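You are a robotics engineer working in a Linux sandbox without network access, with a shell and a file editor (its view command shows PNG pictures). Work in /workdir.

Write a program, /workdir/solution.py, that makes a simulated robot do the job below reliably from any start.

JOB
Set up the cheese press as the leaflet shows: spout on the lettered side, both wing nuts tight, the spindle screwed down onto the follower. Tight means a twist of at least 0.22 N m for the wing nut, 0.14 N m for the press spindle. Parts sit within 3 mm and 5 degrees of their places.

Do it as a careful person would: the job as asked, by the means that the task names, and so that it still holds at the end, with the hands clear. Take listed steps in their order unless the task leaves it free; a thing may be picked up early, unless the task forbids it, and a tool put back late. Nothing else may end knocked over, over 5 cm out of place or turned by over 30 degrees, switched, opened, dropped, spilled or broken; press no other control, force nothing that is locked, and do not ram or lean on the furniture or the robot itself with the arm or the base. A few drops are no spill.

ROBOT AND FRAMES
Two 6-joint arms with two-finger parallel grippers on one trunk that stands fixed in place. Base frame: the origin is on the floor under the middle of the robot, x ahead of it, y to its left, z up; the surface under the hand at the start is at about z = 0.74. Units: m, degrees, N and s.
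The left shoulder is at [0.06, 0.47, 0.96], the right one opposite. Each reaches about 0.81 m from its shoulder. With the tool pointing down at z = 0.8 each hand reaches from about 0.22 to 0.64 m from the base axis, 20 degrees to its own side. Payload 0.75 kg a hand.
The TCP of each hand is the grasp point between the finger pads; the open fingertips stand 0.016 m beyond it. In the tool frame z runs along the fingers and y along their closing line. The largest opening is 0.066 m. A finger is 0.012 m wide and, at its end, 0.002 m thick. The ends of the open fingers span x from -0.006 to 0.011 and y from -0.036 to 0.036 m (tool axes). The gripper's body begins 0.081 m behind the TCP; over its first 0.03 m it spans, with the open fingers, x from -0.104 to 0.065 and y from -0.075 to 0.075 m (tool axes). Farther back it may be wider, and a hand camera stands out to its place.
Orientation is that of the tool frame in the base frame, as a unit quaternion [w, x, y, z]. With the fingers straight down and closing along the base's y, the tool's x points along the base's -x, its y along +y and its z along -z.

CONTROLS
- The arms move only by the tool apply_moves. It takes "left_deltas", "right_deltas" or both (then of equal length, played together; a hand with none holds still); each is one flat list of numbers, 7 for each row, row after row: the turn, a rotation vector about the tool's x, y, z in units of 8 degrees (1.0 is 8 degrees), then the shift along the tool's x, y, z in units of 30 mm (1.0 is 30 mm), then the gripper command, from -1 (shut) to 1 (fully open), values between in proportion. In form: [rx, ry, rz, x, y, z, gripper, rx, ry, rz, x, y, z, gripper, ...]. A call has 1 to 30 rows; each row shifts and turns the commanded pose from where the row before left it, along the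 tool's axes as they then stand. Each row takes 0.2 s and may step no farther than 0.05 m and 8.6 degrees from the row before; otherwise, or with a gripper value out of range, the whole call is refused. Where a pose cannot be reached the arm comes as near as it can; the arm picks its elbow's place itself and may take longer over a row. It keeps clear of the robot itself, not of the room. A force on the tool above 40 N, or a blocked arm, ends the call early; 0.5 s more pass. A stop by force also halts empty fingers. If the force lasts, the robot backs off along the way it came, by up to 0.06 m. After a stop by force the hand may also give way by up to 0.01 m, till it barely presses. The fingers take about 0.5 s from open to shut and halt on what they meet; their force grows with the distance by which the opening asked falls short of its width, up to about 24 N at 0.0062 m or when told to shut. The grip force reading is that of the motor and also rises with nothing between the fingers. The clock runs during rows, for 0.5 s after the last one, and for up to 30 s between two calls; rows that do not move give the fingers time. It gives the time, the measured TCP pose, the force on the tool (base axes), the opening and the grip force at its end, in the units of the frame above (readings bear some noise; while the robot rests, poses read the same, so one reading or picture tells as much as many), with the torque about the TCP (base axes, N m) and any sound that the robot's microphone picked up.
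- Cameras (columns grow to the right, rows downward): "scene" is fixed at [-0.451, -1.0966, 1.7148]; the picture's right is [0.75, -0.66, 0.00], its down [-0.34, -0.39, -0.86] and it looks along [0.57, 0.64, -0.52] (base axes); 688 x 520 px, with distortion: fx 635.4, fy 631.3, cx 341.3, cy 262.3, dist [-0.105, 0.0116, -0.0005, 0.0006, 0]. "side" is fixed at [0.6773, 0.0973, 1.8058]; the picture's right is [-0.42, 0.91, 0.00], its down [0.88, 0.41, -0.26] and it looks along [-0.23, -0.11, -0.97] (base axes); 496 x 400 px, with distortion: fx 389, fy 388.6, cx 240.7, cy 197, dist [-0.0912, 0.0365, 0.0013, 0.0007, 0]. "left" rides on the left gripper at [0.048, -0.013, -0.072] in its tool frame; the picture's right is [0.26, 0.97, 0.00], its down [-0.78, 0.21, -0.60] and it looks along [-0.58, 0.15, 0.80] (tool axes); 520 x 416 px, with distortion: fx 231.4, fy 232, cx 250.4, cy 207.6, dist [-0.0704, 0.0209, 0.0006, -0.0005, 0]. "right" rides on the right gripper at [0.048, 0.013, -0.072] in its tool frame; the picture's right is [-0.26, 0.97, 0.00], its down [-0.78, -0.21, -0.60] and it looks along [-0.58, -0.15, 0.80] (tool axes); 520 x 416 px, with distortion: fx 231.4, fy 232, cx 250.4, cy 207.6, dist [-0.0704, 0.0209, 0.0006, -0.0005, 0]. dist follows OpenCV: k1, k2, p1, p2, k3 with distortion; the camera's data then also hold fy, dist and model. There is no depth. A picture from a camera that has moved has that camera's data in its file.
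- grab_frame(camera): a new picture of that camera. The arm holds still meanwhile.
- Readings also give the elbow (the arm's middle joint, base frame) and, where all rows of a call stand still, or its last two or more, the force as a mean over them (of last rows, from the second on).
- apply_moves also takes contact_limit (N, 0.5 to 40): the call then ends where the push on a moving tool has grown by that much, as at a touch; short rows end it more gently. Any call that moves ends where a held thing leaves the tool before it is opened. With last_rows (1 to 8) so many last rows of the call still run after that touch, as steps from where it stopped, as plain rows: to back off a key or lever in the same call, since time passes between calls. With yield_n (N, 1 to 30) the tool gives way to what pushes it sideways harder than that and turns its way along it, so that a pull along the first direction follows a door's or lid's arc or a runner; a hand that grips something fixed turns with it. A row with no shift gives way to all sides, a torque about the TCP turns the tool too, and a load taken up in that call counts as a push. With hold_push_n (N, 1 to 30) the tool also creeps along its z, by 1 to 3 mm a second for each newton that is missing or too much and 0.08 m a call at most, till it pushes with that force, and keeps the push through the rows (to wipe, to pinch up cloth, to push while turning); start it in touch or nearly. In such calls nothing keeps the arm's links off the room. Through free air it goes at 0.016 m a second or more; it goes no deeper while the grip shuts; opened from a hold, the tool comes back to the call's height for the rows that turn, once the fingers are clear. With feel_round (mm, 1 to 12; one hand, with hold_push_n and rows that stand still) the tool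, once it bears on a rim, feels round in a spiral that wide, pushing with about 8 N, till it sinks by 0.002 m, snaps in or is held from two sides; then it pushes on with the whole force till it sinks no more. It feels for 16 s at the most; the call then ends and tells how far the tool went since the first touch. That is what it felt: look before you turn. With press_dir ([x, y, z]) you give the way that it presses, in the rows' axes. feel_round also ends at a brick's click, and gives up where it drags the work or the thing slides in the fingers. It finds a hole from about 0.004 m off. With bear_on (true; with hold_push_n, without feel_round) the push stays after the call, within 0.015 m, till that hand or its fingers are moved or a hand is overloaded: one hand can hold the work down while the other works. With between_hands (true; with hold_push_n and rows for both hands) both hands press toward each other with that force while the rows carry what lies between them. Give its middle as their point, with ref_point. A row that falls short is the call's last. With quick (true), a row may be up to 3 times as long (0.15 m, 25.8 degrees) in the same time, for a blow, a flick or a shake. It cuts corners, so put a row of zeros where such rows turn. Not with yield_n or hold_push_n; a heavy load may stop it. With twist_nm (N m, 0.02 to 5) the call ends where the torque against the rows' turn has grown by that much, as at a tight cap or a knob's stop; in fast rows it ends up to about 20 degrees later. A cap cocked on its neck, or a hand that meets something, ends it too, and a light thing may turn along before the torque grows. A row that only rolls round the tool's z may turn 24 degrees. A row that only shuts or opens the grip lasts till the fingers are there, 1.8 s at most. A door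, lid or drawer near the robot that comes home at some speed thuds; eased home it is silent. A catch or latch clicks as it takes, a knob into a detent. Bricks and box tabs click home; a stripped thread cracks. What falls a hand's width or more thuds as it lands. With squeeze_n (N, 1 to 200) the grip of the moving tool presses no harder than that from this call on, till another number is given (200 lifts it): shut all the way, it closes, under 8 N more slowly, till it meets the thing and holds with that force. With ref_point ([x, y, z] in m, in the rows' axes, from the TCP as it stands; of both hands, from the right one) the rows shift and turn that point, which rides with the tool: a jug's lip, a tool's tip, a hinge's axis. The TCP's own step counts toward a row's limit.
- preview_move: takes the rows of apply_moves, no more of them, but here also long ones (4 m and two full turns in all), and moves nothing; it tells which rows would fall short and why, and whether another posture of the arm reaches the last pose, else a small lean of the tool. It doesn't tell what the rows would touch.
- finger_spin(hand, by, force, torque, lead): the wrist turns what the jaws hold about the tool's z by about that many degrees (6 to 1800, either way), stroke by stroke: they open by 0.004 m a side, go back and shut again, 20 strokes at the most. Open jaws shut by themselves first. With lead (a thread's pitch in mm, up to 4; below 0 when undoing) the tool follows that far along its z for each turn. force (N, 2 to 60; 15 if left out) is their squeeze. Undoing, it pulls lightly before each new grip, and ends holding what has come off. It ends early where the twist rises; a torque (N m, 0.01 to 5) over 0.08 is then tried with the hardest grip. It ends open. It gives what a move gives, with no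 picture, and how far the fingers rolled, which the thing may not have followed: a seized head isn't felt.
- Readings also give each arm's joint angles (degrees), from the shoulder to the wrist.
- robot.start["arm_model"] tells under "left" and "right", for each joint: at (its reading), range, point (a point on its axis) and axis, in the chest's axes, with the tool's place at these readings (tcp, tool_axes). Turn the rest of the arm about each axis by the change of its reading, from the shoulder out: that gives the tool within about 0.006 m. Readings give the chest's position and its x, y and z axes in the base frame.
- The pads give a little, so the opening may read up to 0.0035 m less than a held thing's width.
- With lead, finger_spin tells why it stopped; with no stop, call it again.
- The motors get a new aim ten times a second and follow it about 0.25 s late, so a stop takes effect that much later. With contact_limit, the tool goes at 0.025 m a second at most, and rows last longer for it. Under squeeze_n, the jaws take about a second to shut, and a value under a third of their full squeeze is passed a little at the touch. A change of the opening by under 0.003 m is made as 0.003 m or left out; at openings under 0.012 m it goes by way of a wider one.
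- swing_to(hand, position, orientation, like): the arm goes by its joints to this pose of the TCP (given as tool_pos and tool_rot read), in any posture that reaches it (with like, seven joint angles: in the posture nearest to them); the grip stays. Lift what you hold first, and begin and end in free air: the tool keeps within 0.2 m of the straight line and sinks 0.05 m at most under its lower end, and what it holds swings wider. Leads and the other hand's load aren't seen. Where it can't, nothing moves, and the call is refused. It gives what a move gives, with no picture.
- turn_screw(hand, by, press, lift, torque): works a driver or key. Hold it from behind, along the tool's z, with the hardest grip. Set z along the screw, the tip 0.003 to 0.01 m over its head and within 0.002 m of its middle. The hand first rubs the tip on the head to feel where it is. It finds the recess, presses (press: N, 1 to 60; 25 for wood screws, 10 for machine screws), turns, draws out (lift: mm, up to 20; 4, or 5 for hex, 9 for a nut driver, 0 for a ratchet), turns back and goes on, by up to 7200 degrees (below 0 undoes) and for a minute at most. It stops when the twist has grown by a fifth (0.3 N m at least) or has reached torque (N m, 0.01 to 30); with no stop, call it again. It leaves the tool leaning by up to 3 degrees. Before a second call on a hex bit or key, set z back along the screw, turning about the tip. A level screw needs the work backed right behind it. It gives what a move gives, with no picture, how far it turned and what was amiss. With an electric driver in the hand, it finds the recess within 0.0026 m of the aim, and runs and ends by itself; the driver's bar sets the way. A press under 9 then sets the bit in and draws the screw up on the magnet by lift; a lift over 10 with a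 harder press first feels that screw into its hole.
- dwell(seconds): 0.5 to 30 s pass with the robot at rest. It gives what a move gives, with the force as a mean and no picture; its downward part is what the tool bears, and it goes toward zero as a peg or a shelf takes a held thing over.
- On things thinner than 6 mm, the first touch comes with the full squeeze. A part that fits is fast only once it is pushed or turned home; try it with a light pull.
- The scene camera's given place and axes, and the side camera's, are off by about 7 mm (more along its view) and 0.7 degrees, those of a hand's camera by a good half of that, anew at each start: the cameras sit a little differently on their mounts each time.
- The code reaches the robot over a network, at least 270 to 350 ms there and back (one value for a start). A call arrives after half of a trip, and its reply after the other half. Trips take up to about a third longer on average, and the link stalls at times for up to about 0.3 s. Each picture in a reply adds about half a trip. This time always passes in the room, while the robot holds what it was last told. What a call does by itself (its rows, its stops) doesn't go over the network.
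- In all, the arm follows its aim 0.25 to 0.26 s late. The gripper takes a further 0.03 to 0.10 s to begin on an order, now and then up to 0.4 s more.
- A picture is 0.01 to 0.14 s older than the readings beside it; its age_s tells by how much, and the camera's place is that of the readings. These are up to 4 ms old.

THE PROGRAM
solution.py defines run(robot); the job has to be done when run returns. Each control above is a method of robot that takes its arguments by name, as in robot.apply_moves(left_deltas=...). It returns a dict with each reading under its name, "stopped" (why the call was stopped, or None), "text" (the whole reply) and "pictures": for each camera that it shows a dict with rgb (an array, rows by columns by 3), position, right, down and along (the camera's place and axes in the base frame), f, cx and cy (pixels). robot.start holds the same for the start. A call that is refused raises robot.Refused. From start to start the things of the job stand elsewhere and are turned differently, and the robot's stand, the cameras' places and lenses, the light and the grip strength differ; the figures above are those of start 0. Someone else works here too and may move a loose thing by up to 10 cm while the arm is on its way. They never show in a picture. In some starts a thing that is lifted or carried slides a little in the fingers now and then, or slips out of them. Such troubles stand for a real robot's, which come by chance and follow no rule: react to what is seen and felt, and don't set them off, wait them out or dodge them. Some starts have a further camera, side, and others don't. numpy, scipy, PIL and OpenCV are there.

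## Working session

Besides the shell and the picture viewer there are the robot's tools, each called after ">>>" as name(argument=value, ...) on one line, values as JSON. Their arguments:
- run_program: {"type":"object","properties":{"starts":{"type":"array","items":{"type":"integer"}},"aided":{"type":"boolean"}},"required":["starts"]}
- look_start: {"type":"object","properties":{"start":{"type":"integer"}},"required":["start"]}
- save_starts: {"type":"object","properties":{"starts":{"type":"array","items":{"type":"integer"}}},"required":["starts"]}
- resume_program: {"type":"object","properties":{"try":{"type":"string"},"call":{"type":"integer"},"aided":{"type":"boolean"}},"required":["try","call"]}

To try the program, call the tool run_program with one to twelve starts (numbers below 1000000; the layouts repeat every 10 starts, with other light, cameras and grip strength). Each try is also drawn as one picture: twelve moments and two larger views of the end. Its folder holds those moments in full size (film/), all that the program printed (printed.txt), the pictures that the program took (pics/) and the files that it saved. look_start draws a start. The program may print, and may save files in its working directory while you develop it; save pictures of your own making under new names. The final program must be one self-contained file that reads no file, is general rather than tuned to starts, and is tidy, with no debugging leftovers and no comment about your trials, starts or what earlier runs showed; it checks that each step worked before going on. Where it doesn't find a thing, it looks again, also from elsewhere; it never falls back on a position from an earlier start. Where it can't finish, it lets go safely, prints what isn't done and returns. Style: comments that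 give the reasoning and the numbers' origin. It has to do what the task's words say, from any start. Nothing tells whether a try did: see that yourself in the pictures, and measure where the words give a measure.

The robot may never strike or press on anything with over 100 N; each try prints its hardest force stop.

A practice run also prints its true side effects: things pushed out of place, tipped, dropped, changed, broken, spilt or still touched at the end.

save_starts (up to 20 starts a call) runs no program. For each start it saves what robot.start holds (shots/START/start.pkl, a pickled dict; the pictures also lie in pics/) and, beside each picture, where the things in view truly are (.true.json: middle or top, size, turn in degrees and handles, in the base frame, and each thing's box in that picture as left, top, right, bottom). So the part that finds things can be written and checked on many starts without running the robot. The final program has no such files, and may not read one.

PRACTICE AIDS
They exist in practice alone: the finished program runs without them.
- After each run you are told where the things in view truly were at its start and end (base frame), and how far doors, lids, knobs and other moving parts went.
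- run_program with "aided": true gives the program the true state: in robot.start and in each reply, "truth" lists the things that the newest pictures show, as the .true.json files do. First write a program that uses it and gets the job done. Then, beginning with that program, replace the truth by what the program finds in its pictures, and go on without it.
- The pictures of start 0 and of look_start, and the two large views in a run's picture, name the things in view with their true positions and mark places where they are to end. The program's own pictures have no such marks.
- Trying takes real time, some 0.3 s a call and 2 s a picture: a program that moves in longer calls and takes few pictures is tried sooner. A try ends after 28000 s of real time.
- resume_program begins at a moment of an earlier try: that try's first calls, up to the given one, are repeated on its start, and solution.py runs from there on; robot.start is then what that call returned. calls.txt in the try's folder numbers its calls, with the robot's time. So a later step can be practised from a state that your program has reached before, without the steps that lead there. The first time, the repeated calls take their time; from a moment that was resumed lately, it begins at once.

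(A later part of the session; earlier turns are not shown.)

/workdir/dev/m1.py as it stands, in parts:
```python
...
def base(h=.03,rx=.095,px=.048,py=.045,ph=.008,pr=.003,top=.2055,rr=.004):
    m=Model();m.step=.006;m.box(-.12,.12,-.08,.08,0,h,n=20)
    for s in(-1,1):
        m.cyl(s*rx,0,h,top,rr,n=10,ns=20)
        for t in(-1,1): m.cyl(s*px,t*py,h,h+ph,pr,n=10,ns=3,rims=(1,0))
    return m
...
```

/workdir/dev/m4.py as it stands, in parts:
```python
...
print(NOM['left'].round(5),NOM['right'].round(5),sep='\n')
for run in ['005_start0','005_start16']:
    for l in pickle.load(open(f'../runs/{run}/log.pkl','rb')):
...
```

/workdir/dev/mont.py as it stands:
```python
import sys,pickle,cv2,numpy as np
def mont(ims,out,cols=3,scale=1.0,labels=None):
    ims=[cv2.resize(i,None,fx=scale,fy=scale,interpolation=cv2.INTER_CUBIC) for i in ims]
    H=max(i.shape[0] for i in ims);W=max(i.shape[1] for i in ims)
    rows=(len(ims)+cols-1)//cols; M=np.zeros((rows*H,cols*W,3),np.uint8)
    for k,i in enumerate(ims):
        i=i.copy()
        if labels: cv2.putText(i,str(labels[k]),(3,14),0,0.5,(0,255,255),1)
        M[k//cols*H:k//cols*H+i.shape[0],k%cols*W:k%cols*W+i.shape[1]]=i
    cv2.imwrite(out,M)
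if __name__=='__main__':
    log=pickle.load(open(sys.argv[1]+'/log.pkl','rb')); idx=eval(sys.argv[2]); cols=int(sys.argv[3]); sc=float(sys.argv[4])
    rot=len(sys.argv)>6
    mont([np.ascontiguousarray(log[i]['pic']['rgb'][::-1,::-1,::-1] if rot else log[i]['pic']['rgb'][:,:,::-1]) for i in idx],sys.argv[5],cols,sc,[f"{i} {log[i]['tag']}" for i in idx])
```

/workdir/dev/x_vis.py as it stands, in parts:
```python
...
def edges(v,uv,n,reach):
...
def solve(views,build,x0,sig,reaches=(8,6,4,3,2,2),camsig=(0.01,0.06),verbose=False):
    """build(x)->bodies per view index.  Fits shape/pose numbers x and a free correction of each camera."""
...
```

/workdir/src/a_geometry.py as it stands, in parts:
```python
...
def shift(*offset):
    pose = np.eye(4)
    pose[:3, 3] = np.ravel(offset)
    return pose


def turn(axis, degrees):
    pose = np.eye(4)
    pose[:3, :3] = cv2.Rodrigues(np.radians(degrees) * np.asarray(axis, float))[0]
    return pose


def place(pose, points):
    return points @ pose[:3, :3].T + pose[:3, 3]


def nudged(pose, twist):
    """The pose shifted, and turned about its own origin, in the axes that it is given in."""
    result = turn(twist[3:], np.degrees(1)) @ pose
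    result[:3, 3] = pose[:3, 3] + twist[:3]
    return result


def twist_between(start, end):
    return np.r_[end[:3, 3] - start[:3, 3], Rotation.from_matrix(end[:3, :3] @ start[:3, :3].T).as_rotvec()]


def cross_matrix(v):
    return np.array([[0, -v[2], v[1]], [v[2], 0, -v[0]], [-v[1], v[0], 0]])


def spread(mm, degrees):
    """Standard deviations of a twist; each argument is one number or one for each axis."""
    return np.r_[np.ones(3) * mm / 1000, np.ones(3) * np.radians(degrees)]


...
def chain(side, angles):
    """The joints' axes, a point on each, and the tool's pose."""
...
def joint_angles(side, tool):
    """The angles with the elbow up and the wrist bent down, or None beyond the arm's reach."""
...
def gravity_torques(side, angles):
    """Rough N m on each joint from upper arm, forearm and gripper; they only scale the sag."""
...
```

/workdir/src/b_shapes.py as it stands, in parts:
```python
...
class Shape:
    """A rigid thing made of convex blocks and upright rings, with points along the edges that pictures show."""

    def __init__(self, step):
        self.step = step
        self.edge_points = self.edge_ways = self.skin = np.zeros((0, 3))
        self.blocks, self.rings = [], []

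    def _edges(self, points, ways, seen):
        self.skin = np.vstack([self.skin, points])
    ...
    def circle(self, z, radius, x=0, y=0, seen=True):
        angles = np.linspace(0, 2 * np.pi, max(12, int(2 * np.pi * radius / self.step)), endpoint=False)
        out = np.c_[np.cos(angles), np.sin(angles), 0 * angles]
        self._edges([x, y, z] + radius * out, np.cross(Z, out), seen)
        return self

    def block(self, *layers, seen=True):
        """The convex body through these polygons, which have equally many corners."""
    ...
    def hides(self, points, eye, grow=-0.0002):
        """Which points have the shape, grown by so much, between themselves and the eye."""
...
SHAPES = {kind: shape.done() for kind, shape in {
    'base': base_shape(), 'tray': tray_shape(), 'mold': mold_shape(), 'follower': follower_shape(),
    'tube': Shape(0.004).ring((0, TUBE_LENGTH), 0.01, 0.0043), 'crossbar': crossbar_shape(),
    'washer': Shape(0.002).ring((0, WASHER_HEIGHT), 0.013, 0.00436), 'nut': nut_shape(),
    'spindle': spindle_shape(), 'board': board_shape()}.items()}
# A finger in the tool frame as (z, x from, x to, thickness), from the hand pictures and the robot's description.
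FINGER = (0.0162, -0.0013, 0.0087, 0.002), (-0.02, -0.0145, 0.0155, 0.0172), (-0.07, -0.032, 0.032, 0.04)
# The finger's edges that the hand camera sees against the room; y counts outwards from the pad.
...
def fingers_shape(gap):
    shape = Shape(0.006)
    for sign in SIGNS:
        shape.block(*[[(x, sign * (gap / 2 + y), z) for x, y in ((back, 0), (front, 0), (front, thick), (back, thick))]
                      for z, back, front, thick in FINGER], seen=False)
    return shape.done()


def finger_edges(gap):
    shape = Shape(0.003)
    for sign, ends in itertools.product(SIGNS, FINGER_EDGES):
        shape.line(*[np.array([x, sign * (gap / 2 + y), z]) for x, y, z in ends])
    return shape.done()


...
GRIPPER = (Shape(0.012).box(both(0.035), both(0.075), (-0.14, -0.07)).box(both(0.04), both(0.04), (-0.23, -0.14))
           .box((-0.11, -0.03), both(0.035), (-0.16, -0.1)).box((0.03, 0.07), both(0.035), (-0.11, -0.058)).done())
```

View /workdir/v/a.png

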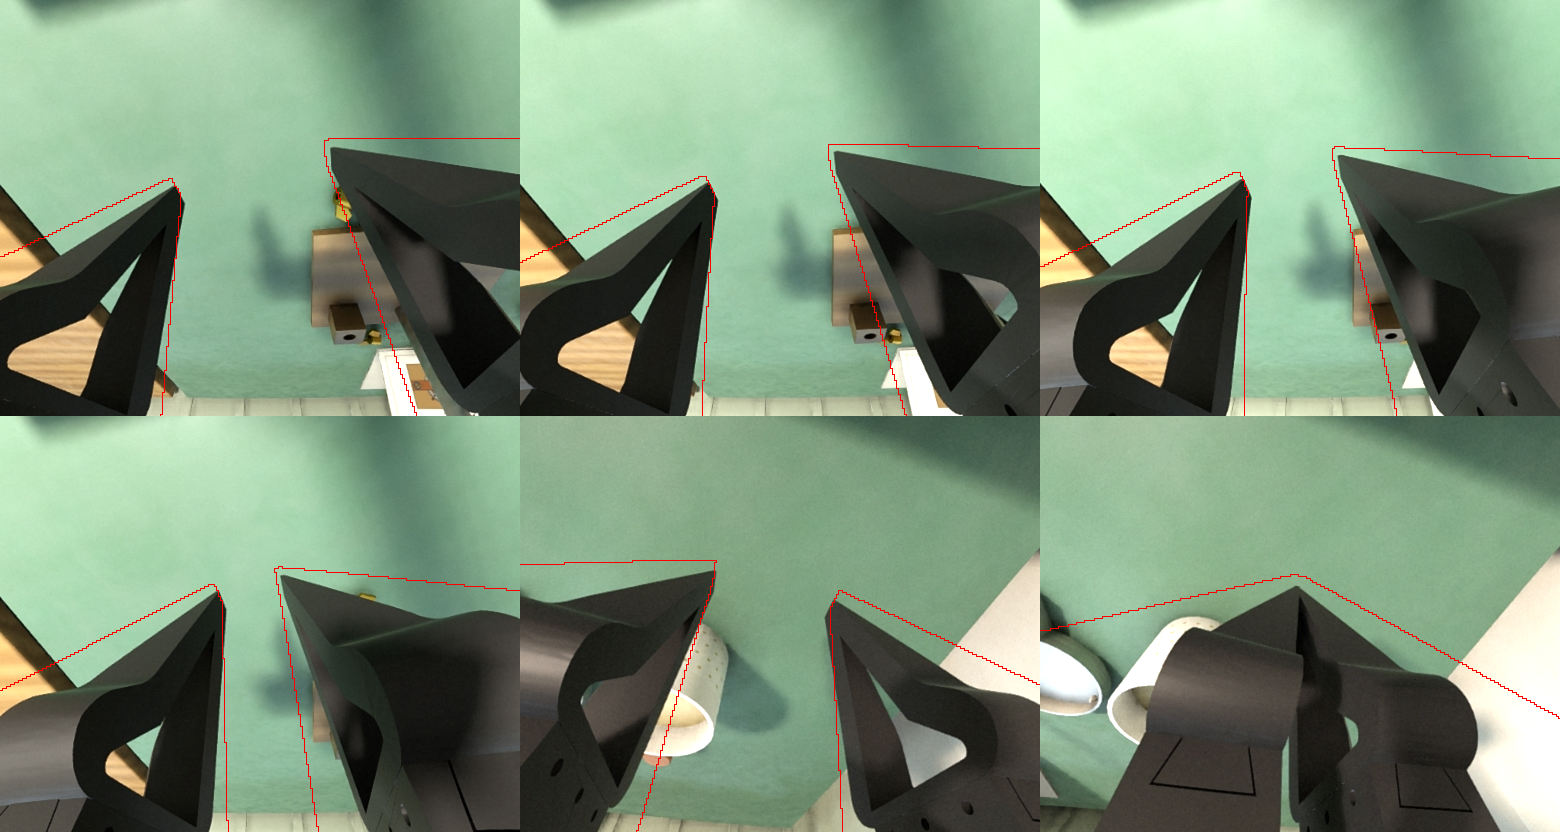

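```bash
cd /workdir/src
sed -i 's/(-0.07, -0.032, 0.032, 0.04)/(-0.07, -0.032, 0.027, 0.04)/' b_shapes.py
cat > c_view.py <<'E'
# ---------------------------------------------------------------- pictures

Fit = namedtuple('Fit', 'twist information points quality')
EDGE_WAYS = 8
BORDER = 64


class View:
    """One picture of a hand camera. Its pose is kept up to date by the filter."""

    def __init__(self, picture, camera):
        self.camera = camera
        self.image = cv2.GaussianBlur(picture['rgb'].astype(np.float32), (0, 0), 0.6)
        self.size = np.array(self.image.shape[1::-1])
        self.focal = np.array([picture['f'], picture.get('fy', picture['f'])])
        self.centre = np.array([picture['cx'], picture['cy']])
        self.distortion = np.array(picture.get('dist', np.zeros(5)), float)
        self.covered = np.zeros(self.image.shape[:2], bool)
        self.maps = {}

    @property
    def eye(self):
        return self.camera.pose[:3, 3]

    def project(self, points):
        """Pixels of the points; those behind or far beside the camera come out beside the picture."""
        local = place(inv(self.camera.pose), points)
        x, y = np.moveaxis(np.clip(local[..., :2] / np.maximum(local[..., 2:], 1e-6), -2, 2), -1, 0)
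        k1, k2, p1, p2, k3 = self.distortion
        r2 = x * x + y * y
        radial = 1 + r2 * (k1 + r2 * (k2 + r2 * k3))
        return self.centre + self.focal * np.stack([x * radial + 2 * p1 * x * y + p2 * (r2 + 2 * x * x),
                                                    y * radial + 2 * p2 * x * y + p1 * (r2 + 2 * y * y)], -1)

    def rays(self, pixels):
        plane = cv2.undistortPoints(((pixels - self.centre) / self.focal).reshape(-1, 1, 2), np.eye(3), self.distortion)
        return np.c_[plane[:, 0], np.ones(len(plane))] @ self.camera.pose[:3, :3].T

    def at_height(self, pixels, z):
        rays = self.rays(np.asarray(pixels, float))
        return self.eye + rays * (z - self.eye[2]) / np.minimum(rays[:, 2:], -1e-3)

    def cover(self, shape, pose):
        """Marks the pixels that show this shape (the fingers), so that its edges are not taken for a part's."""
        columns, rows = (np.arange(2, n, 4.0) for n in self.size)
        far = self.eye + self.rays(np.stack(np.meshgrid(columns, rows), -1))
        hidden = shape.hides(place(inv(pose), far), place(inv(pose), self.eye), 0.0005)
        self.covered = cv2.resize(hidden.reshape(len(rows), -1).astype(np.float32), self.size) > 0.2

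    def free(self, pixels):
        index = np.clip(pixels.round().astype(int), 0, self.size - 1)
        return ((pixels > 3) & (pixels < self.size - 4)).all(-1) & ~self.covered[index[..., 1], index[..., 0]]

    def sample(self, pixels, layer=None):
        flat = pixels.reshape(len(pixels), -1, 2).astype(np.float32)
        values = cv2.remap(self.image if layer is None else layer, flat, None, cv2.INTER_LINEAR,
                           borderMode=cv2.BORDER_REPLICATE)
        return values.reshape(pixels.shape[:-1] + values.shape[2:])

    def outline(self, shape, pose, blockers=()):
        """The shape's visible edge points in the room, their pixels and the edges' normals in the picture."""
        eye = place(inv(pose), self.eye)
        local, ways = shape.outline(eye)
        points = place(pose, local)
        pixels = self.project(points)
        seen = np.flatnonzero(self.free(pixels))
        seen = seen[~shape.hides(local[seen], eye)]
        for other, other_pose in blockers:
            seen = seen[~other.hides(place(inv(other_pose), points[seen]), place(inv(other_pose), self.eye), 0.0005)]
        along = self.project(points[seen] + 1e-4 * ways[seen] @ pose[:3, :3].T) - pixels[seen]
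        along /= norm(along, axis=1, keepdims=True) + 1e-12
        return points[seen], pixels[seen], along[:, ::-1] * [1, -1]

    def flow(self, points, about):
        """How the points' pixels move with a twist about that point: (points, 2, 6)."""
        steps = np.stack([self.project(points + 1e-6 * axis) - self.project(points) for axis in (X, Y, Z)], -1) * 1e6
        return np.concatenate([steps, np.cross((points - about)[:, None], steps)], -1)

    def nearest_edges(self, pixels, normals, reach):
        """For each pixel the offset along its normal to the most likely edge, and that edge's contrast."""
        offsets = np.arange(-reach - 1, reach + 1.01, 0.5)
        track = pixels[:, None] + normals[:, None] * offsets[:, None]
        colours = sum(self.sample(track + k * normals[:, None, ::-1] * [1, -1]) for k in (-1, 0, 1)) / 3
        slope = norm(colours[:, 2:] - colours[:, :-2], axis=2)
        before, here, after = slope[:, :-2], slope[:, 1:-1], slope[:, 2:]
        found = offsets[2:-2] + np.clip(0.25 * (before - after) / np.minimum(before - 2 * here + after, -1e-6), -1, 1)
        # Contrast counts against the brightness; the 25 keeps the grain of dark places from passing as edges.
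        contrast = (here >= before) * (here > after) * here / (colours[:, 2:-2].mean(2) + 25)
        best = np.arange(len(pixels)), (np.minimum(contrast, 0.25) * np.exp(-(found / reach) ** 2)).argmax(1)
        return found[best], contrast[best]

    def edge_maps(self):
        """For each of some directions, how much every pixel is near such an edge (0 to 1), with a border."""
        if 'edges' not in self.maps:
            gx, gy = (cv2.Sobel(self.image, -1, *order) / 8 for order in ((1, 0), (0, 1)))
            slopes = [norm(gx * np.cos(a) + gy * np.sin(a), axis=2) for a in np.arange(EDGE_WAYS) * np.pi / EDGE_WAYS]
            maps = []
            for k in range(EDGE_WAYS):
                edge = np.clip(10 * (slopes[k] - slopes[k - EDGE_WAYS // 2]) / (self.image.mean(2) + 25), 0, 1)
                maps.append(self.bordered(cv2.GaussianBlur(edge, (0, 0), 1.0), 0.15))
            self.maps['edges'] = np.array(maps)
        return self.maps['edges']

    def bordered(self, layer, unknown):
        return np.pad(np.where(self.covered, unknown, layer).astype(np.float32), BORDER, constant_values=unknown)

    def edge_scores(self, pixels, normals):
        index = np.clip(pixels.round().astype(int) + BORDER, 0, self.size + 2 * BORDER - 1)
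        way = np.round(np.arctan2(normals[:, 1], normals[:, 0]) / np.pi * EDGE_WAYS).astype(int) % EDGE_WAYS
        return self.edge_maps()[way, index[..., 1], index[..., 0]].mean(-1)

    def fit(self, shape, pose, covariance, blockers=()):
        """The twist of the shape that lays its edges on the picture's, given how uncertain the pose is."""
        about = pose[:3, 3]
        root = np.linalg.cholesky(covariance + 1e-12 * np.eye(6))
        points, pixels, normals = self.outline(shape, pose, blockers)
        if len(points) < 12:
            return Fit(np.zeros(6), np.zeros((6, 6)), len(points), 0)
        # Where the edges may be pixels away, draw likely twists and home in on those that score best.
        units = np.zeros(6)
        flow = self.flow(points, about) @ root
        if np.median(norm(flow, axis=(1, 2))) > 1.5:
            draw, best = np.random.default_rng(0), np.zeros((1, 6))
            for width, count in ((1.3, 4000), (0.4, 1500), (0.15, 1000), (0.06, 500)):
                tries = np.vstack([best, best[draw.integers(len(best), size=count)] + width * draw.normal(size=(count, 6))])
                scores = self.edge_scores(pixels + np.moveaxis(flow @ tries.T, -1, 0), normals) - 0.004 * (tries ** 2).sum(1)
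                best = tries[np.argsort(-scores)[:12]]
            units = best[0]
        # Gauss-Newton with ever shorter searches. Neighbouring points share their errors, so that all of
        # them together count as no more than 20 measurements of 0.5 px.
        for reach in (4, 3, 3, 2, 2):
            points, pixels, normals = self.outline(shape, nudged(pose, root @ units), blockers)
            if len(points) < 12:
                return Fit(np.zeros(6), np.zeros((6, 6)), len(points), 0)
            rows = np.einsum('ni,nij->nj', normals, self.flow(points, about + (root @ units)[:3]))
            offsets, contrast = self.nearest_edges(pixels, normals, reach)
            weights = np.clip(contrast / 0.1, 0, 1) * (contrast > 0.03) / (1 + (offsets / (0.3 * reach)) ** 2) ** 2
            weights *= min(1, 20 / (weights.sum() + 1e-9)) / 0.5 ** 2
            information = rows.T @ (rows * weights[:, None])
            units = units + np.linalg.solve(np.eye(6) + root.T @ information @ root,
                                            root.T @ rows.T @ (weights * offsets) - units)
        return Fit(root @ units, information, len(points), np.mean((abs(offsets) < 1) & (contrast > 0.03)))


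# ------------------------------------------------------------------ filter

class Thing:
    """Something with a pose in its parent's frame. Its errors are a twist in the parent's axes."""
    unknowns = 6

    def __init__(self, name, shape=None, parent=None, local=np.eye(4)):
        self.name, self.shape, self.parent, self.local = name, shape, parent, local

    @property
    def pose(self):
        return self.parent.pose @ self.local if self.parent else self.local

    def effect(self, about):
        """The twist about that point of the room which each of the unknowns causes."""
        axes = self.parent.pose[:3, :3] if self.parent else np.eye(3)
        return np.block([[axes, cross_matrix(self.pose[:3, 3] - about) @ axes], [np.zeros((3, 3)), axes]])

    def correct(self, step):
        self.local = nudged(self.local, step)


class Linkage(Thing):
    """An arm's true tool pose. Each joint is off its reading by an offset, a sag and a play that gravity takes up."""
    unknowns = 18
    # In degrees, and degrees for each N m: the sizes that the robot's description and calibration pictures give.
    SPREAD = np.array([1, 1, 1, 2.5, 2.5, 2.5, 0, 0.06, 0.1, 0.6, 0.6, 0.6, 0, 0, 0, 0.12, 0.12, 0.12])

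    def __init__(self, side):
        super().__init__(side + ' arm')
        self.side, self.errors = side, np.zeros(18)

    def basis(self, angles):
        torques = gravity_torques(self.side, angles)
        return np.hstack([np.eye(6), np.diag(torques), np.diag(np.tanh(torques / 0.05))])

    def set(self, angles):
        self.angles, self.terms = angles, self.basis(angles)
        self.correct(0)

    def effect(self, about):
        return np.radians(np.hstack([np.cross(self.axes, about - self.pivots), self.axes]).T) @ self.terms

    def correct(self, step):
        self.errors = self.errors + step
        self.axes, self.pivots, self.local = chain(self.side, self.angles + self.terms @ self.errors)


class Filter:
    """One Kalman filter for both arms' errors, the cameras' mounts and all parts' poses."""

    def __init__(self):
        self.slots, self.covariance = {}, np.zeros((0, 0))

    def put(self, thing, deviations):
        """Takes the thing in, or forgets how it was measured; it is now known this well."""
        if thing not in self.slots:
            self.slots[thing] = slice(len(self.covariance), len(self.covariance) + thing.unknowns)
            self.covariance = np.pad(self.covariance, (0, thing.unknowns))
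        self.fade(thing, 0, deviations)
        return thing

    def fade(self, thing, keep, deviations):
        slot = self.slots[thing]
        self.covariance[slot] *= keep
        self.covariance[:, slot] *= keep
        self.covariance[slot, slot] += np.diag(np.square(deviations))

    def effect(self, thing, about):
        matrix = np.zeros((6, len(self.covariance)))
        while thing:
            matrix[:, self.slots[thing]] = thing.effect(about)
            thing = thing.parent
        return matrix

    def relative(self, thing, other):
        """How the unknowns move the thing against the other, and the covariance of that twist."""
        about = thing.pose[:3, 3]
        matrix = self.effect(thing, about) - self.effect(other, about)
        return matrix, matrix @ self.covariance @ matrix.T

    def learn(self, thing, other, twist, information):
        """Takes in a fit of the thing against the other: its twist is the posterior, given this filter's prior."""
        matrix, covariance = self.relative(thing, other)
        shared = self.covariance @ matrix.T
        step = shared @ np.linalg.solve(covariance + 1e-12 * np.eye(6), twist)
        self.covariance -= shared @ np.linalg.solve(np.eye(6) + information @ covariance, information) @ shared.T
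        self.covariance = (self.covariance + self.covariance.T) / 2
        for each, slot in self.slots.items():
            each.correct(step[slot])


E
cat > d_hand.py <<'E'
# ------------------------------------------------------------------- hands

# What the joint errors do not explain: it changes over about 25 degrees of joint travel.
HAND_SLACK = spread([0.7, 0.7, 0.9], [0.25, 0.25, 0.15])
MOUNT_SLACK = spread(3, 0.4)
FULL_GAP = 0.066


def camera_pose(picture):
    pose = shift(picture['position'])
    pose[:3, :3] = Rotation.from_matrix(np.array([picture[axis] for axis in ('right', 'down', 'along')]).T).as_matrix()
    return pose


class Hand(Thing):
    """One arm with its gripper and camera. Poses are true ones; angles are as the motors read them."""

    def __init__(self, robot, belief, side):
        super().__init__(side, GRIPPER, belief.put(Linkage(side), Linkage.SPREAD))
        self.robot, self.belief, self.side = robot, belief, side
        belief.put(self, HAND_SLACK)
        self.parent.set(self.read_angles(robot.start))
        self.take(robot.start)
        self.mount = inv(self.read_pose(robot.start)) @ camera_pose(robot.start['pictures'][side])
        self.camera = belief.put(Thing(side + ' camera', None, self, self.mount), MOUNT_SLACK)
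        self.command, self.opening, self.held = self.angles, self.gap, None

    @property
    def angles(self):
        return self.parent.angles

    def read_pose(self, reply):
        pose = shift(reply[self.side + '_tool_pos'])
        pose[:3, :3] = Rotation.from_quat(np.roll(reply[self.side + '_tool_rot'], -1)).as_matrix()
        return pose

    def read_angles(self, reply):
        """From the tool's pose, which is read more finely than the joints are."""
        coarse = np.delete(reply[self.side + '_joint angles'], 2) * JOINT_SIGN[self.side]
        fine = joint_angles(self.side, self.read_pose(reply))
        return fine if fine is not None and abs(fine - coarse).max() < 3 else coarse

    def take(self, reply):
        self.moved_to(self.read_angles(reply))
        self.gap = reply[self.side + '_finger_gap']
        self.force, self.torque = (np.array(reply[self.side + key]) for key in ('_wrist_force', '_ft_torque'))

    def moved_to(self, angles):
        travel = abs(angles - self.angles).max()
        keep = np.exp(-travel / 25 - 0.04 * min(travel, 1))
        self.local = nudged(np.eye(4), keep * twist_between(np.eye(4), self.local))
        self.belief.fade(self, keep, np.sqrt(1 - keep ** 2) * HAND_SLACK)
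        self.parent.set(angles)

    def picture(self, picture=None):
        """A new view. The joints creep, so the arm's pose is taken from the picture's own data."""
        picture = picture or self.robot.grab_frame(camera=self.side)['pictures'][self.side]
        angles = joint_angles(self.side, camera_pose(picture) @ inv(self.mount))
        if angles is not None and abs(angles - self.angles).max() < 5:
            self.moved_to(angles)
        view = View(picture, self.camera)
        if self.gap > 0.055 and not self.held:
            self.sight_fingers(view)
        view.cover(fingers_shape(self.gap), self.pose)
        return view

    def sight_fingers(self, view):
        """The open fingers tell where on the gripper the camera sits."""
        covariance = self.belief.relative(self, self.camera)[1]
        if covariance[:3, :3].trace() > 0.0005 ** 2:
            fit = view.fit(finger_edges(self.gap), self.pose, covariance)
            if fit.quality > 0.6:
                self.belief.learn(self, self.camera, fit.twist, fit.information)


E
cat > /workdir/dev/devlib.py <<'E'
import sys,pickle,time,glob,json,os
sys.path.insert(0,'/workdir/dev')
for _f in sorted(glob.glob('/workdir/src/*.py')): exec(compile(open(_f).read(),_f,'exec'))
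exec(open('/workdir/dev/draw.py').read())
from mont import mont
np.set_printoptions(precision=4, suppress=True, linewidth=200)
E
cat > /workdir/dev/draw.py <<'E'
def overlay(view,bodies,s=2,gain=1.2):
    im=cv2.resize(np.clip(view.image[:,:,::-1]*gain,0,255).astype(np.uint8),None,fx=s,fy=s,interpolation=cv2.INTER_CUBIC)
    for k,(m,M) in enumerate(bodies):
        P,uv,n=view.outline(m,M,[b for j,b in enumerate(bodies) if j!=k])
        for p in uv: cv2.circle(im,tuple(((p+.5)*s*16-8).round().astype(int)),12,(255,0,255),-1,cv2.LINE_AA,4)
    m=cv2.resize(view.covered.astype(np.uint8),None,fx=s,fy=s,interpolation=0)
    im[cv2.morphologyEx(m,cv2.MORPH_GRADIENT,np.ones((2,2)))>0]=(0,0,160)
    return im
KIND={'cheese press base':'base','whey tray':'tray','cheese mold':'mold','wooden follower':'follower','crossbar':'crossbar','pillar tube':'tube','press washer':'washer','wing nut':'nut','press spindle':'spindle','press parts board':'board','cheese press leaflet':'leaflet'}
def truth_pose(t):
    M=shift(t['centre'][0],t['centre'][1],t['foot_top_z'][0])@turn(Z,t['yaw'])
    return M@shift(0,.0215,0) if 'tray' in t['name'] else M
E
cat > /workdir/dev/t1.py <<'E'
from devlib import *
class R: pass
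for run,st in(('005_start0',0),('005_start16',16)):
    log=pickle.load(open(f'/workdir/runs/{run}/log.pkl','rb'));r=R();r.start=pickle.load(open(f'/workdir/shots/{st}/start.pkl','rb'))
    B=Filter();H={h:Hand(r,B,h) for h in HANDS} if 0 else {h:Hand(r,B,h) for h in SHOULDER}
    tb=[t for t in json.load(open(f'/workdir/shots/{st}/pics/000_scene.true.json'))['things'] if 'base' in t['name']][0]
    TB=truth_pose(tb);base=B.put(Thing('base',SHAPES['base'],None,TB@shift(.008,-.005,0)@turn(Z,3)),spread([15,15,.3],[.1,.1,5]));ims=[]
    for h in H: H[h].picture(r.start['pictures'][h]); print(h,twist_between(H[h].mount,H[h].camera.local)[:3]*1000)
    for i,l in enumerate(log):
        if l['tag']=='gap': continue
        t0=time.time();h=H[l['cam']];h.take(l['read']);v=h.picture(l['pic']);S=B.relative(base,h.camera)[1];f=v.fit(base.shape,base.pose,S)
        if f.quality>.5:B.learn(base,h.camera,f.twist,f.information)
        if i%32<12 or i%4==0:print(i,l['cam'],f.points,round(f.quality,2),'tw',(f.twist[:3]*1000).round(1),np.degrees(f.twist[3:]).round(2),'sd',(np.sqrt(np.diag(S))[:3]*1000).round(1),'err',(twist_between(TB,base.pose)[:3]*1000).round(1),round(time.time()-t0,2))
        ims.append(overlay(v,[(base.shape,base.pose)],1))
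    for h in H: print(h,H[h].parent.errors.round(2),twist_between(H[h].mount,H[h].camera.local)[:3]*1000)
mont([ims[i] for i in(0,1,5,32,33,40)],'/workdir/v/a.png',3)
E
cd /workdir/dev; python3 t1.py
```

```text
left [ 4.9391 -1.3956 -1.7722]
right [ 2.5583 -1.602   3.5681]
0 right 358 0.94 tw [16.3 12.  10.1] [ 4.03  1.43 -7.84] sd [26.6 24.3 21.6] err [ 3.1 -9.  -0. ] 0.24
1 right 293 0.94 tw [-2.8  0.2  4. ] [-0.1  -0.04 -0.29] sd [3.7 4.  5.1] err [ 1.6 -6.5 -0. ] 0.17
2 right 364 0.9 tw [-1.6  0.3 -0.4] [ 0.    0.21 -0.  ] sd [2.  2.1 1.4] err [ 1.9 -6.5 -0. ] 0.19
3 right 347 0.87 tw [-3.3  2.7  0.3] [0.11 0.37 0.05] sd [3.1 2.4 2. ] err [ 2.4 -5.  -0. ] 0.18
4 right 285 0.97 tw [-0.5  0.3 -0.1] [-0.01  0.    0.04] sd [1.8 1.9 1.4] err [ 2.3 -5.2 -0. ] 0.16
5 right 341 0.8 tw [0.2 1.4 0.9] [ 0.19 -0.08 -0.03] sd [1.8 1.8 1.3] err [ 2.5 -5.4 -0. ] 0.17
6 right 333 0.92 tw [-0.5  0.8 -0.1] [0.03 0.05 0.12] sd [2.1 2.5 1.9] err [ 2.3 -5.5 -0. ] 0.17
7 right 295 0.82 tw [ 0.7 -0.7 -0.1] [-0.12 -0.03 -0.06] sd [1.7 1.7 1.2] err [ 2.3 -5.4 -0. ] 0.16
8 right 278 0.96 tw [0.3 0.9 0.4] [ 0.08 -0.07  0.04] sd [1.7 1.8 1.6] err [ 2.3 -5.4 -0. ] 0.16
9 right 322 0.91 tw [0.6 1.2 0.4] [ 0.14 -0.12 -0.06] sd [1.9 1.7 1.4] err [ 2.2 -5.4 -0. ] 0.18
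10 right 362 0.83 tw [-0.3  0.5  0.2] [ 0.07  0.05 -0.03] sd [1.9 1.5 1.7] err [ 2.4 -5.3 -0. ] 0.18
11 right 334 0.91 tw [-0.7 -0.3 -0.2] [-0.03  0.11 -0.01] sd [1.7 1.7 1.3] err [ 2.4 -5.3 -0. ] 0.17
12 right 308 0.95 tw [-0.4 -0.6 -0.1] [-0.08  0.01  0.01] sd [1.2 1.3 1. ] err [ 2.3 -5.4 -0. ] 0.03
16 right 290 0.97 tw [ 0.5 -0.1  0.4] [-0.02 -0.08 -0.  ] sd [1.5 1.6 1.2] err [ 2.3 -5.4 -0. ] 0.02
20 right 326 0.92 tw [ 0.  -0.1 -0.7] [-0.05 -0.   -0.04] sd [1.7 1.5 1.4] err [ 2.1 -5.4 -0. ] 0.16
24 right 283 0.94 tw [-0.4 -0.3  0. ] [-0.04  0.07  0.  ] sd [1.4 1.5 1.2] err [ 2.1 -5.5  0. ] 0.16
28 right 349 0.84 tw [ 0.3 -0.7  0.1] [-0.03 -0.01 -0.03] sd [1.4 1.4 1. ] err [ 2.1 -5.5  0. ] 0.19
38 left 353 0.92 tw [ 9.  -6.4 12.3] [-0.94 -1.94  0.5 ] sd [25.1 23.7 18.7] err [-0.9 -2.4  0. ] 0.17
39 left 340 0.94 tw [-0.1  3.6 -1.7] [ 0.15 -0.13  0.54] sd [3.  3.  2.4] err [-1.3 -2.   0. ] 0.17
40 left 253 0.95 tw [-1.9 -1.5 -1.3] [-0.18  0.19 -0.04] sd [2.7 2.4 2.2] err [-2.1 -1.1  0. ] 0.16
41 left 334 0.91 tw [-1.2 -1.6 -0.5] [-0.19  0.12 -0.01] sd [2.6 2.9 1.8] err [-2.2 -0.9  0. ] 0.17
42 left 343 0.92 tw [ 0.3 -0.2 -0.2] [-0.09 -0.02 -0.05] sd [1.8 1.8 1.4] err [-2.3 -0.8  0. ] 0.17
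43 left 324 0.91 tw [0.8 0.2 0.6] [-0.   -0.16 -0.  ] sd [1.7 1.8 1.3] err [-2.3 -0.8 -0. ] 0.17
44 left 301 0.95 tw [ 0.1 -1.   0. ] [-0.12 -0.09 -0.05] sd [2.  2.1 1.6] err [-2.5 -0.6 -0. ] 0.17
48 left 277 0.95 tw [-0.1  0.5 -0.3] [ 0.06 -0.02  0.04] sd [1.3 1.5 1.1] err [-2.9 -0.  -0. ] 0.15
52 left 362 0.84 tw [ 0.4 -0.3  0. ] [-0.09 -0.02  0.01] sd [1.7 1.7 1.2] err [-2.7 -0.3 -0. ] 0.18
56 left 320 0.92 tw [-0.6  1.  -0.5] [0.05 0.08 0.  ] sd [1.3 1.4 1. ] err [-2.5 -0.4 -0.1] 0.17
60 left 282 0.94 tw [-0.1 -0.2  0.3] [-0.05 -0.03  0.02] sd [1.3 1.5 1.3] err [-2.9 -0.2 -0.1] 0.03
64 left 293 0.93 tw [-0.   0.8 -0.2] [ 0.06 -0.    0.08] sd [1.5 1.6 1.3] err [-3.2  0.1 -0.1] 0.02
65 left 318 0.95 tw [-0.5  0.  -0.3] [0.   0.02 0.  ] sd [1.3 1.4 1.1] err [-3.2  0.2 -0.1] 0.03
66 left 265 0.92 tw [-0.1  1.  -0.4] [0.07 0.01 0.11] sd [1.4 1.5 1.1] err [-3.3  0.3 -0.1] 0.16
67 left 297 0.97 tw [-0.9 -0.2 -0.2] [-0.    0.1   0.02] sd [1.6 1.6 1. ] err [-3.3  0.3 -0.1] 0.17
68 left 361 0.92 tw [-0.3  0.2 -0.2] [ 0.03  0.05 -0.03] sd [1.6 1.5 1.3] err [-3.3  0.3 -0.1] 0.19
69 left 311 0.9 tw [-0.3 -0.7 -0.1] [-0.06 -0.03  0.01] sd [1.8 1.5 1.4] err [-3.2  0.2 -0.1] 0.17
left [ 0.65  0.81 -0.17 -0.47  2.44  0.6   0.   -0.03 -0.03 -0.04 -0.06  0.01  0.    0.    0.   -0.02  0.01  0.  ] [ 4.969  -1.4614 -1.6513]
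right [ 0.85  0.23  0.06 -2.37  1.39 -4.06  0.    0.01 -0.01  0.43  0.2  -0.02  0.    0.    0.   -0.   -0.03 -0.  ] [ 2.7882 -1.7891  3.8327]
left [ 0.6994 -2.9758  2.5162]
right [-1.7867 -0.5195 -2.3192]
0 right 349 0.95 tw [-1.1  9.2 -2.2] [ 0.52  1.27 -2.74] sd [26.4 24.5 21.8] err [ 0.2 -0.3  0. ] 0.17
1 right 260 0.99 tw [ 1.6 -4.5  0.6] [-0.38  0.59  0.48] sd [3.7 4.3 5.7] err [ 5.4 -2.8  0. ] 0.15
2 right 362 0.87 tw [ 0.2 -0.4 -0.1] [-0.03  0.01 -0.02] sd [2.1 2.1 1.5] err [ 5.2 -2.5  0. ] 0.16
3 right 333 0.85 tw [ 0.2 -1.2 -0.1] [ 0.03  0.05 -0.12] sd [3.1 2.6 2.1] err [ 4.5 -2.8  0. ] 0.17
4 right 266 0.97 tw [ 1.1 -1.   0.3] [-0.18 -0.08 -0.01] sd [1.8 1.9 1.4] err [ 5.1 -2.8  0. ] 0.15
5 right 349 0.84 tw [-0.3 -0.7 -0.1] [-0.05  0.07  0.03] sd [1.8 1.8 1.4] err [ 4.9 -2.7  0. ] 0.16
6 right 325 0.93 tw [ 1.2 -1.2  1. ] [-0.15 -0.16 -0.04] sd [2.1 2.5 1.9] err [ 5.  -2.6  0. ] 0.16
7 right 307 0.88 tw [-0.9  0.6  0.2] [0.02 0.12 0.04] sd [1.6 1.6 1.2] err [ 5.1 -2.7  0. ] 0.15
8 right 265 0.95 tw [-0.1  0.5 -0.3] [0.02 0.04 0.04] sd [1.6 1.8 1.6] err [ 5.2 -2.8  0. ] 0.15
9 right 306 0.88 tw [-2.1 -0.5 -0.4] [-0.08  0.18  0.01] sd [1.9 1.7 1.4] err [ 5.5 -3.   0. ] 0.14
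10 right 363 0.93 tw [-0.6  0.9  0.2] [0.11 0.11 0.04] sd [1.9 1.6 1.8] err [ 5.7 -3.   0. ] 0.02
11 right 353 0.86 tw [ 0.2 -0.4 -0.1] [-0.04 -0.01 -0.  ] sd [1.8 1.7 1.2] err [ 5.6 -3.   0. ] 0.15
12 right 272 0.97 tw [0.1 0.3 0.4] [ 0.04 -0.04  0.01] sd [1.3 1.3 1. ] err [ 5.7 -3.   0. ] 0.02
16 right 283 0.94 tw [-0.5  0.3 -0.3] [0.02 0.07 0.02] sd [1.5 1.6 1.2] err [ 5.9 -3.   0. ] 0.02
20 right 324 0.9 tw [-0.4  0.1  0.1] [ 0.01  0.04 -0.02] sd [1.7 1.5 1.4] err [ 5.9 -3.   0. ] 0.17
24 right 293 0.93 tw [ 0.2 -0.1  0.4] [ 0.   -0.03  0.  ] sd [1.4 1.6 1.2] err [ 5.9 -3.1  0.1] 0.18
28 right 336 0.93 tw [-0.  -0.4  0.2] [-0.07  0.01 -0.02] sd [1.5 1.5 1.1] err [ 5.9 -3.2  0.1] 0.16
38 left 325 0.9 tw [-12.5   3.3   0.6] [-0.35  1.31  0.18] sd [24.3 23.5 16.7] err [2.6 0.2 0.1] 0.18
39 left 328 0.89 tw [-2.1 -0.8  0.2] [-0.    0.28 -0.1 ] sd [2.5 2.2 1.9] err [ 3.3 -0.6  0.1] 0.16
40 left 265 0.94 tw [1.3 1.1 0.2] [ 0.17 -0.14 -0.03] sd [2.4 2.4 1.9] err [ 3.6 -0.9  0.1] 0.16
41 left 335 0.87 tw [-0.   1.7 -0.2] [0.18 0.05 0.02] sd [2.7 2.6 1.8] err [ 3.8 -1.1  0. ] 0.17
42 left 317 0.93 tw [ 0.5 -0.1  1. ] [ 0.03 -0.09 -0.03] sd [1.8 1.8 1.2] err [ 4.  -1.2  0. ] 0.17
43 left 339 0.93 tw [-1.3 -0.4 -0.6] [-0.05  0.17 -0.07] sd [1.7 1.8 1.3] err [ 4.  -1.2  0.1] 0.17
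44 left 312 0.93 tw [ 0.3  0.  -0.2] [ 0.03 -0.01 -0.09] sd [2.  2.1 1.6] err [ 4.1 -1.3  0.1] 0.17
48 left 297 0.94 tw [ 0.3 -0.   0.4] [-0.01 -0.06 -0.01] sd [1.4 1.5 1.1] err [ 3.8 -1.   0.1] 0.16
52 left 305 0.93 tw [0.3 0.4 0.1] [0.04 0.03 0.02] sd [1.6 1.5 1.2] err [ 4.1 -1.2  0.1] 0.17
56 left 318 0.91 tw [ 0.  -0.4 -0.1] [-0.02  0.01 -0.05] sd [1.5 1.8 1.4] err [ 4.2 -1.3  0.1] 0.16
60 left 359 0.87 tw [ 0.5  0.  -0.1] [ 0.01 -0.05  0.01] sd [1.7 1.6 1.2] err [ 4.1 -1.3  0.1] 0.03
64 left 318 0.91 tw [-0.2 -0.2 -0.1] [-0.01  0.02 -0.01] sd [1.4 1.5 1.1] err [ 4.1 -1.3  0.1] 0.16
65 left 305 0.96 tw [-1.3  1.  -0. ] [0.09 0.18 0.03] sd [1.7 1.6 1. ] err [ 4.1 -1.2  0.1] 0.16
66 left 318 0.92 tw [0.8 0.2 0.5] [ 0.01 -0.01  0.01] sd [1.6 1.5 1.3] err [ 4.  -1.   0.1] 0.16
67 left 313 0.92 tw [ 0.2  1.  -0.2] [ 0.09 -0.08  0.16] sd [1.9 1.6 1.4] err [ 3.9 -1.   0.1] 0.16
68 left 340 0.96 tw [ 0.6 -0.1  0.2] [ 0.01 -0.04  0.02] sd [1.6 1.5 1.3] err [ 3.8 -1.   0.2] 0.17
69 left 322 0.87 tw [-0.1  0.8 -0.2] [0.07 0.03 0.03] sd [1.6 1.7 1.1] err [ 3.8 -1.   0.1] 0.03
left [-0.37  0.62 -0.51  1.07 -1.11 -0.31  0.   -0.01 -0.    0.14  0.19 -0.01  0.    0.    0.    0.04  0.   -0.01] [ 0.5703 -2.8486  2.1115]
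right [ 0.66  0.27 -0.16 -1.94 -1.26  1.95  0.    0.01  0.01  0.4   0.29  0.02  0.    0.    0.    0.02 -0.01  0.01] [-1.9612 -0.5406 -2.6016]
```

```bash
cd /workdir/dev
cat > t2.py <<'E'
from devlib import *
D=pickle.load(open('/workdir/runs/004_start0/D.pkl','rb'));h='right';A=[]
for p,R,r,t in D:
    M=shift(p);M[:3,:3]=R;qc=joint_angles(h,M);q=np.delete(r[h+'_joint angles'],2)
    ax,pt,tool=chain(h,q);J=np.hstack([np.cross(ax,tool[:3,3]-pt),ax]);tau=J@np.r_[r[h+'_wrist_force'],r[h+'_ft_torque']]
    A.append((q-qc,tau,gravity_torques(h,q)))
A=np.array(A)
for j in range(6):
    X_=np.c_[A[:,1,j],A[:,2,j],np.ones(len(A))];c=np.linalg.lstsq(X_,A[:,0,j],rcond=None)[0]
    print(j,'lag= %.3f*tau + %.3f*g + %.3f'%tuple(c),'rms',(X_@c-A[:,0,j]).std().round(3),'sd lag',A[:,0,j].std().round(2),'tau range',np.percentile(A[:,1,j],[3,97]).round(2),'g range',np.percentile(A[:,2,j],[3,97]).round(2))
E
python3 t2.py
```

```text
0 lag= 0.107*tau + 0.000*g + -0.127 rms 0.366 sd lag 0.37 tau range [-0.45  0.55] g range [0. 0.]
1 lag= 0.221*tau + 0.041*g + 0.559 rms 0.691 sd lag 0.71 tau range [-1.14  1.27] g range [4.85 8.77]
2 lag= 0.218*tau + 0.903*g + -3.292 rms 0.967 sd lag 1.04 tau range [-2.56  2.34] g range [3.39 3.96]
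3 lag= 6.064*tau + -50.891*g + 4.815 rms 10.482 sd lag 10.63 tau range [-0.2   0.26] g range [-0.02  0.11]
4 lag= -0.120*tau + 1.589*g + -0.033 rms 1.161 sd lag 1.22 tau range [-2.13  1.63] g range [-0.06  0.52]
5 lag= -50.786*tau + -887.891*g + -3.271 rms 10.054 sd lag 10.49 tau range [-0.09  0.06] g range [-0.01  0.01]
```

```bash
cd /workdir/dev; cat >> t2.py <<'E'
print()
k=abs(A[:,0]).max(1)<3; print(k.sum(),np.flatnonzero(~k)); A=A[k]
for j in range(6):
    X_=np.c_[A[:,1,j],A[:,2,j],np.ones(len(A))];c=np.linalg.lstsq(X_,A[:,0,j],rcond=None)[0]
    print(j,'lag= %.3f*tau + %.3f*g + %.3f'%tuple(c),'rms',(X_@c-A[:,0,j]).std().round(3),'sd lag',A[:,0,j].std().round(2))
# wrench as linear function of the lag (first posture)
W=np.array([np.r_[r[h+'_wrist_force'],r[h+'_ft_torque']] for p,R,r,t in D])[k][:44]
L=np.c_[A[:44,0],np.ones(44)];c=np.linalg.lstsq(L,W,rcond=None)[0];print(c.round(2),(L@c-W).std(0))
print(np.linalg.lstsq(L,A[:44,1],rcond=None)[0].round(2))
E
python3 t2.py | tail -24
```

```text
4 lag= -0.120*tau + 1.589*g + -0.033 rms 1.161 sd lag 1.22 tau range [-2.13  1.63] g range [-0.06  0.52]
5 lag= -50.786*tau + -887.891*g + -3.271 rms 10.054 sd lag 10.49 tau range [-0.09  0.06] g range [-0.01  0.01]

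124 [115 125 126 127 128 129 130 131]
0 lag= 0.119*tau + 0.000*g + -0.047 rms 0.142 sd lag 0.15
1 lag= 0.159*tau + 0.018*g + 0.774 rms 0.631 sd lag 0.64
2 lag= 0.258*tau + 0.259*g + -0.633 rms 0.242 sd lag 0.47
3 lag= 0.774*tau + -4.112*g + 0.539 rms 0.541 sd lag 0.56
4 lag= -0.170*tau + 0.343*g + -0.031 rms 0.227 sd lag 0.29
5 lag= -1.734*tau + -36.339*g + -0.478 rms 0.578 sd lag 0.59
[[-0.91  2.    2.01 -0.06  0.08 -0.03]
 [ 4.3   2.97 -1.51 -0.02  0.02 -0.01]
 [-3.1  -0.13 -4.49  0.09 -0.2   0.  ]
 [-0.18  0.8  -0.95  0.17  0.1  -0.06]
 [ 0.68  2.94 -0.95 -0.09  0.11  0.02]
 [-0.11 -0.47 -1.24  0.08 -0.03 -0.03]
 [-2.15 -2.15  2.29 -0.    0.04 -0.  ]] [1.0558 0.7345 0.7284 0.0418 0.0764 0.0217]
[[ 0.68 -0.42 -0.41  0.29  0.06  0.01]
 [ 0.12  0.6  -1.04  0.06 -1.02  0.01]
 [ 0.44  1.27  1.85  0.17  0.32 -0.01]
 [ 0.12  0.25  0.1   0.31 -0.05  0.06]
 [ 0.68  0.5  -0.17  0.3  -0.27 -0.03]
 [-0.19  0.28  0.33  0.05  0.    0.05]
 [-0.24 -0.78  0.22 -0.09  0.63  0.01]]
```

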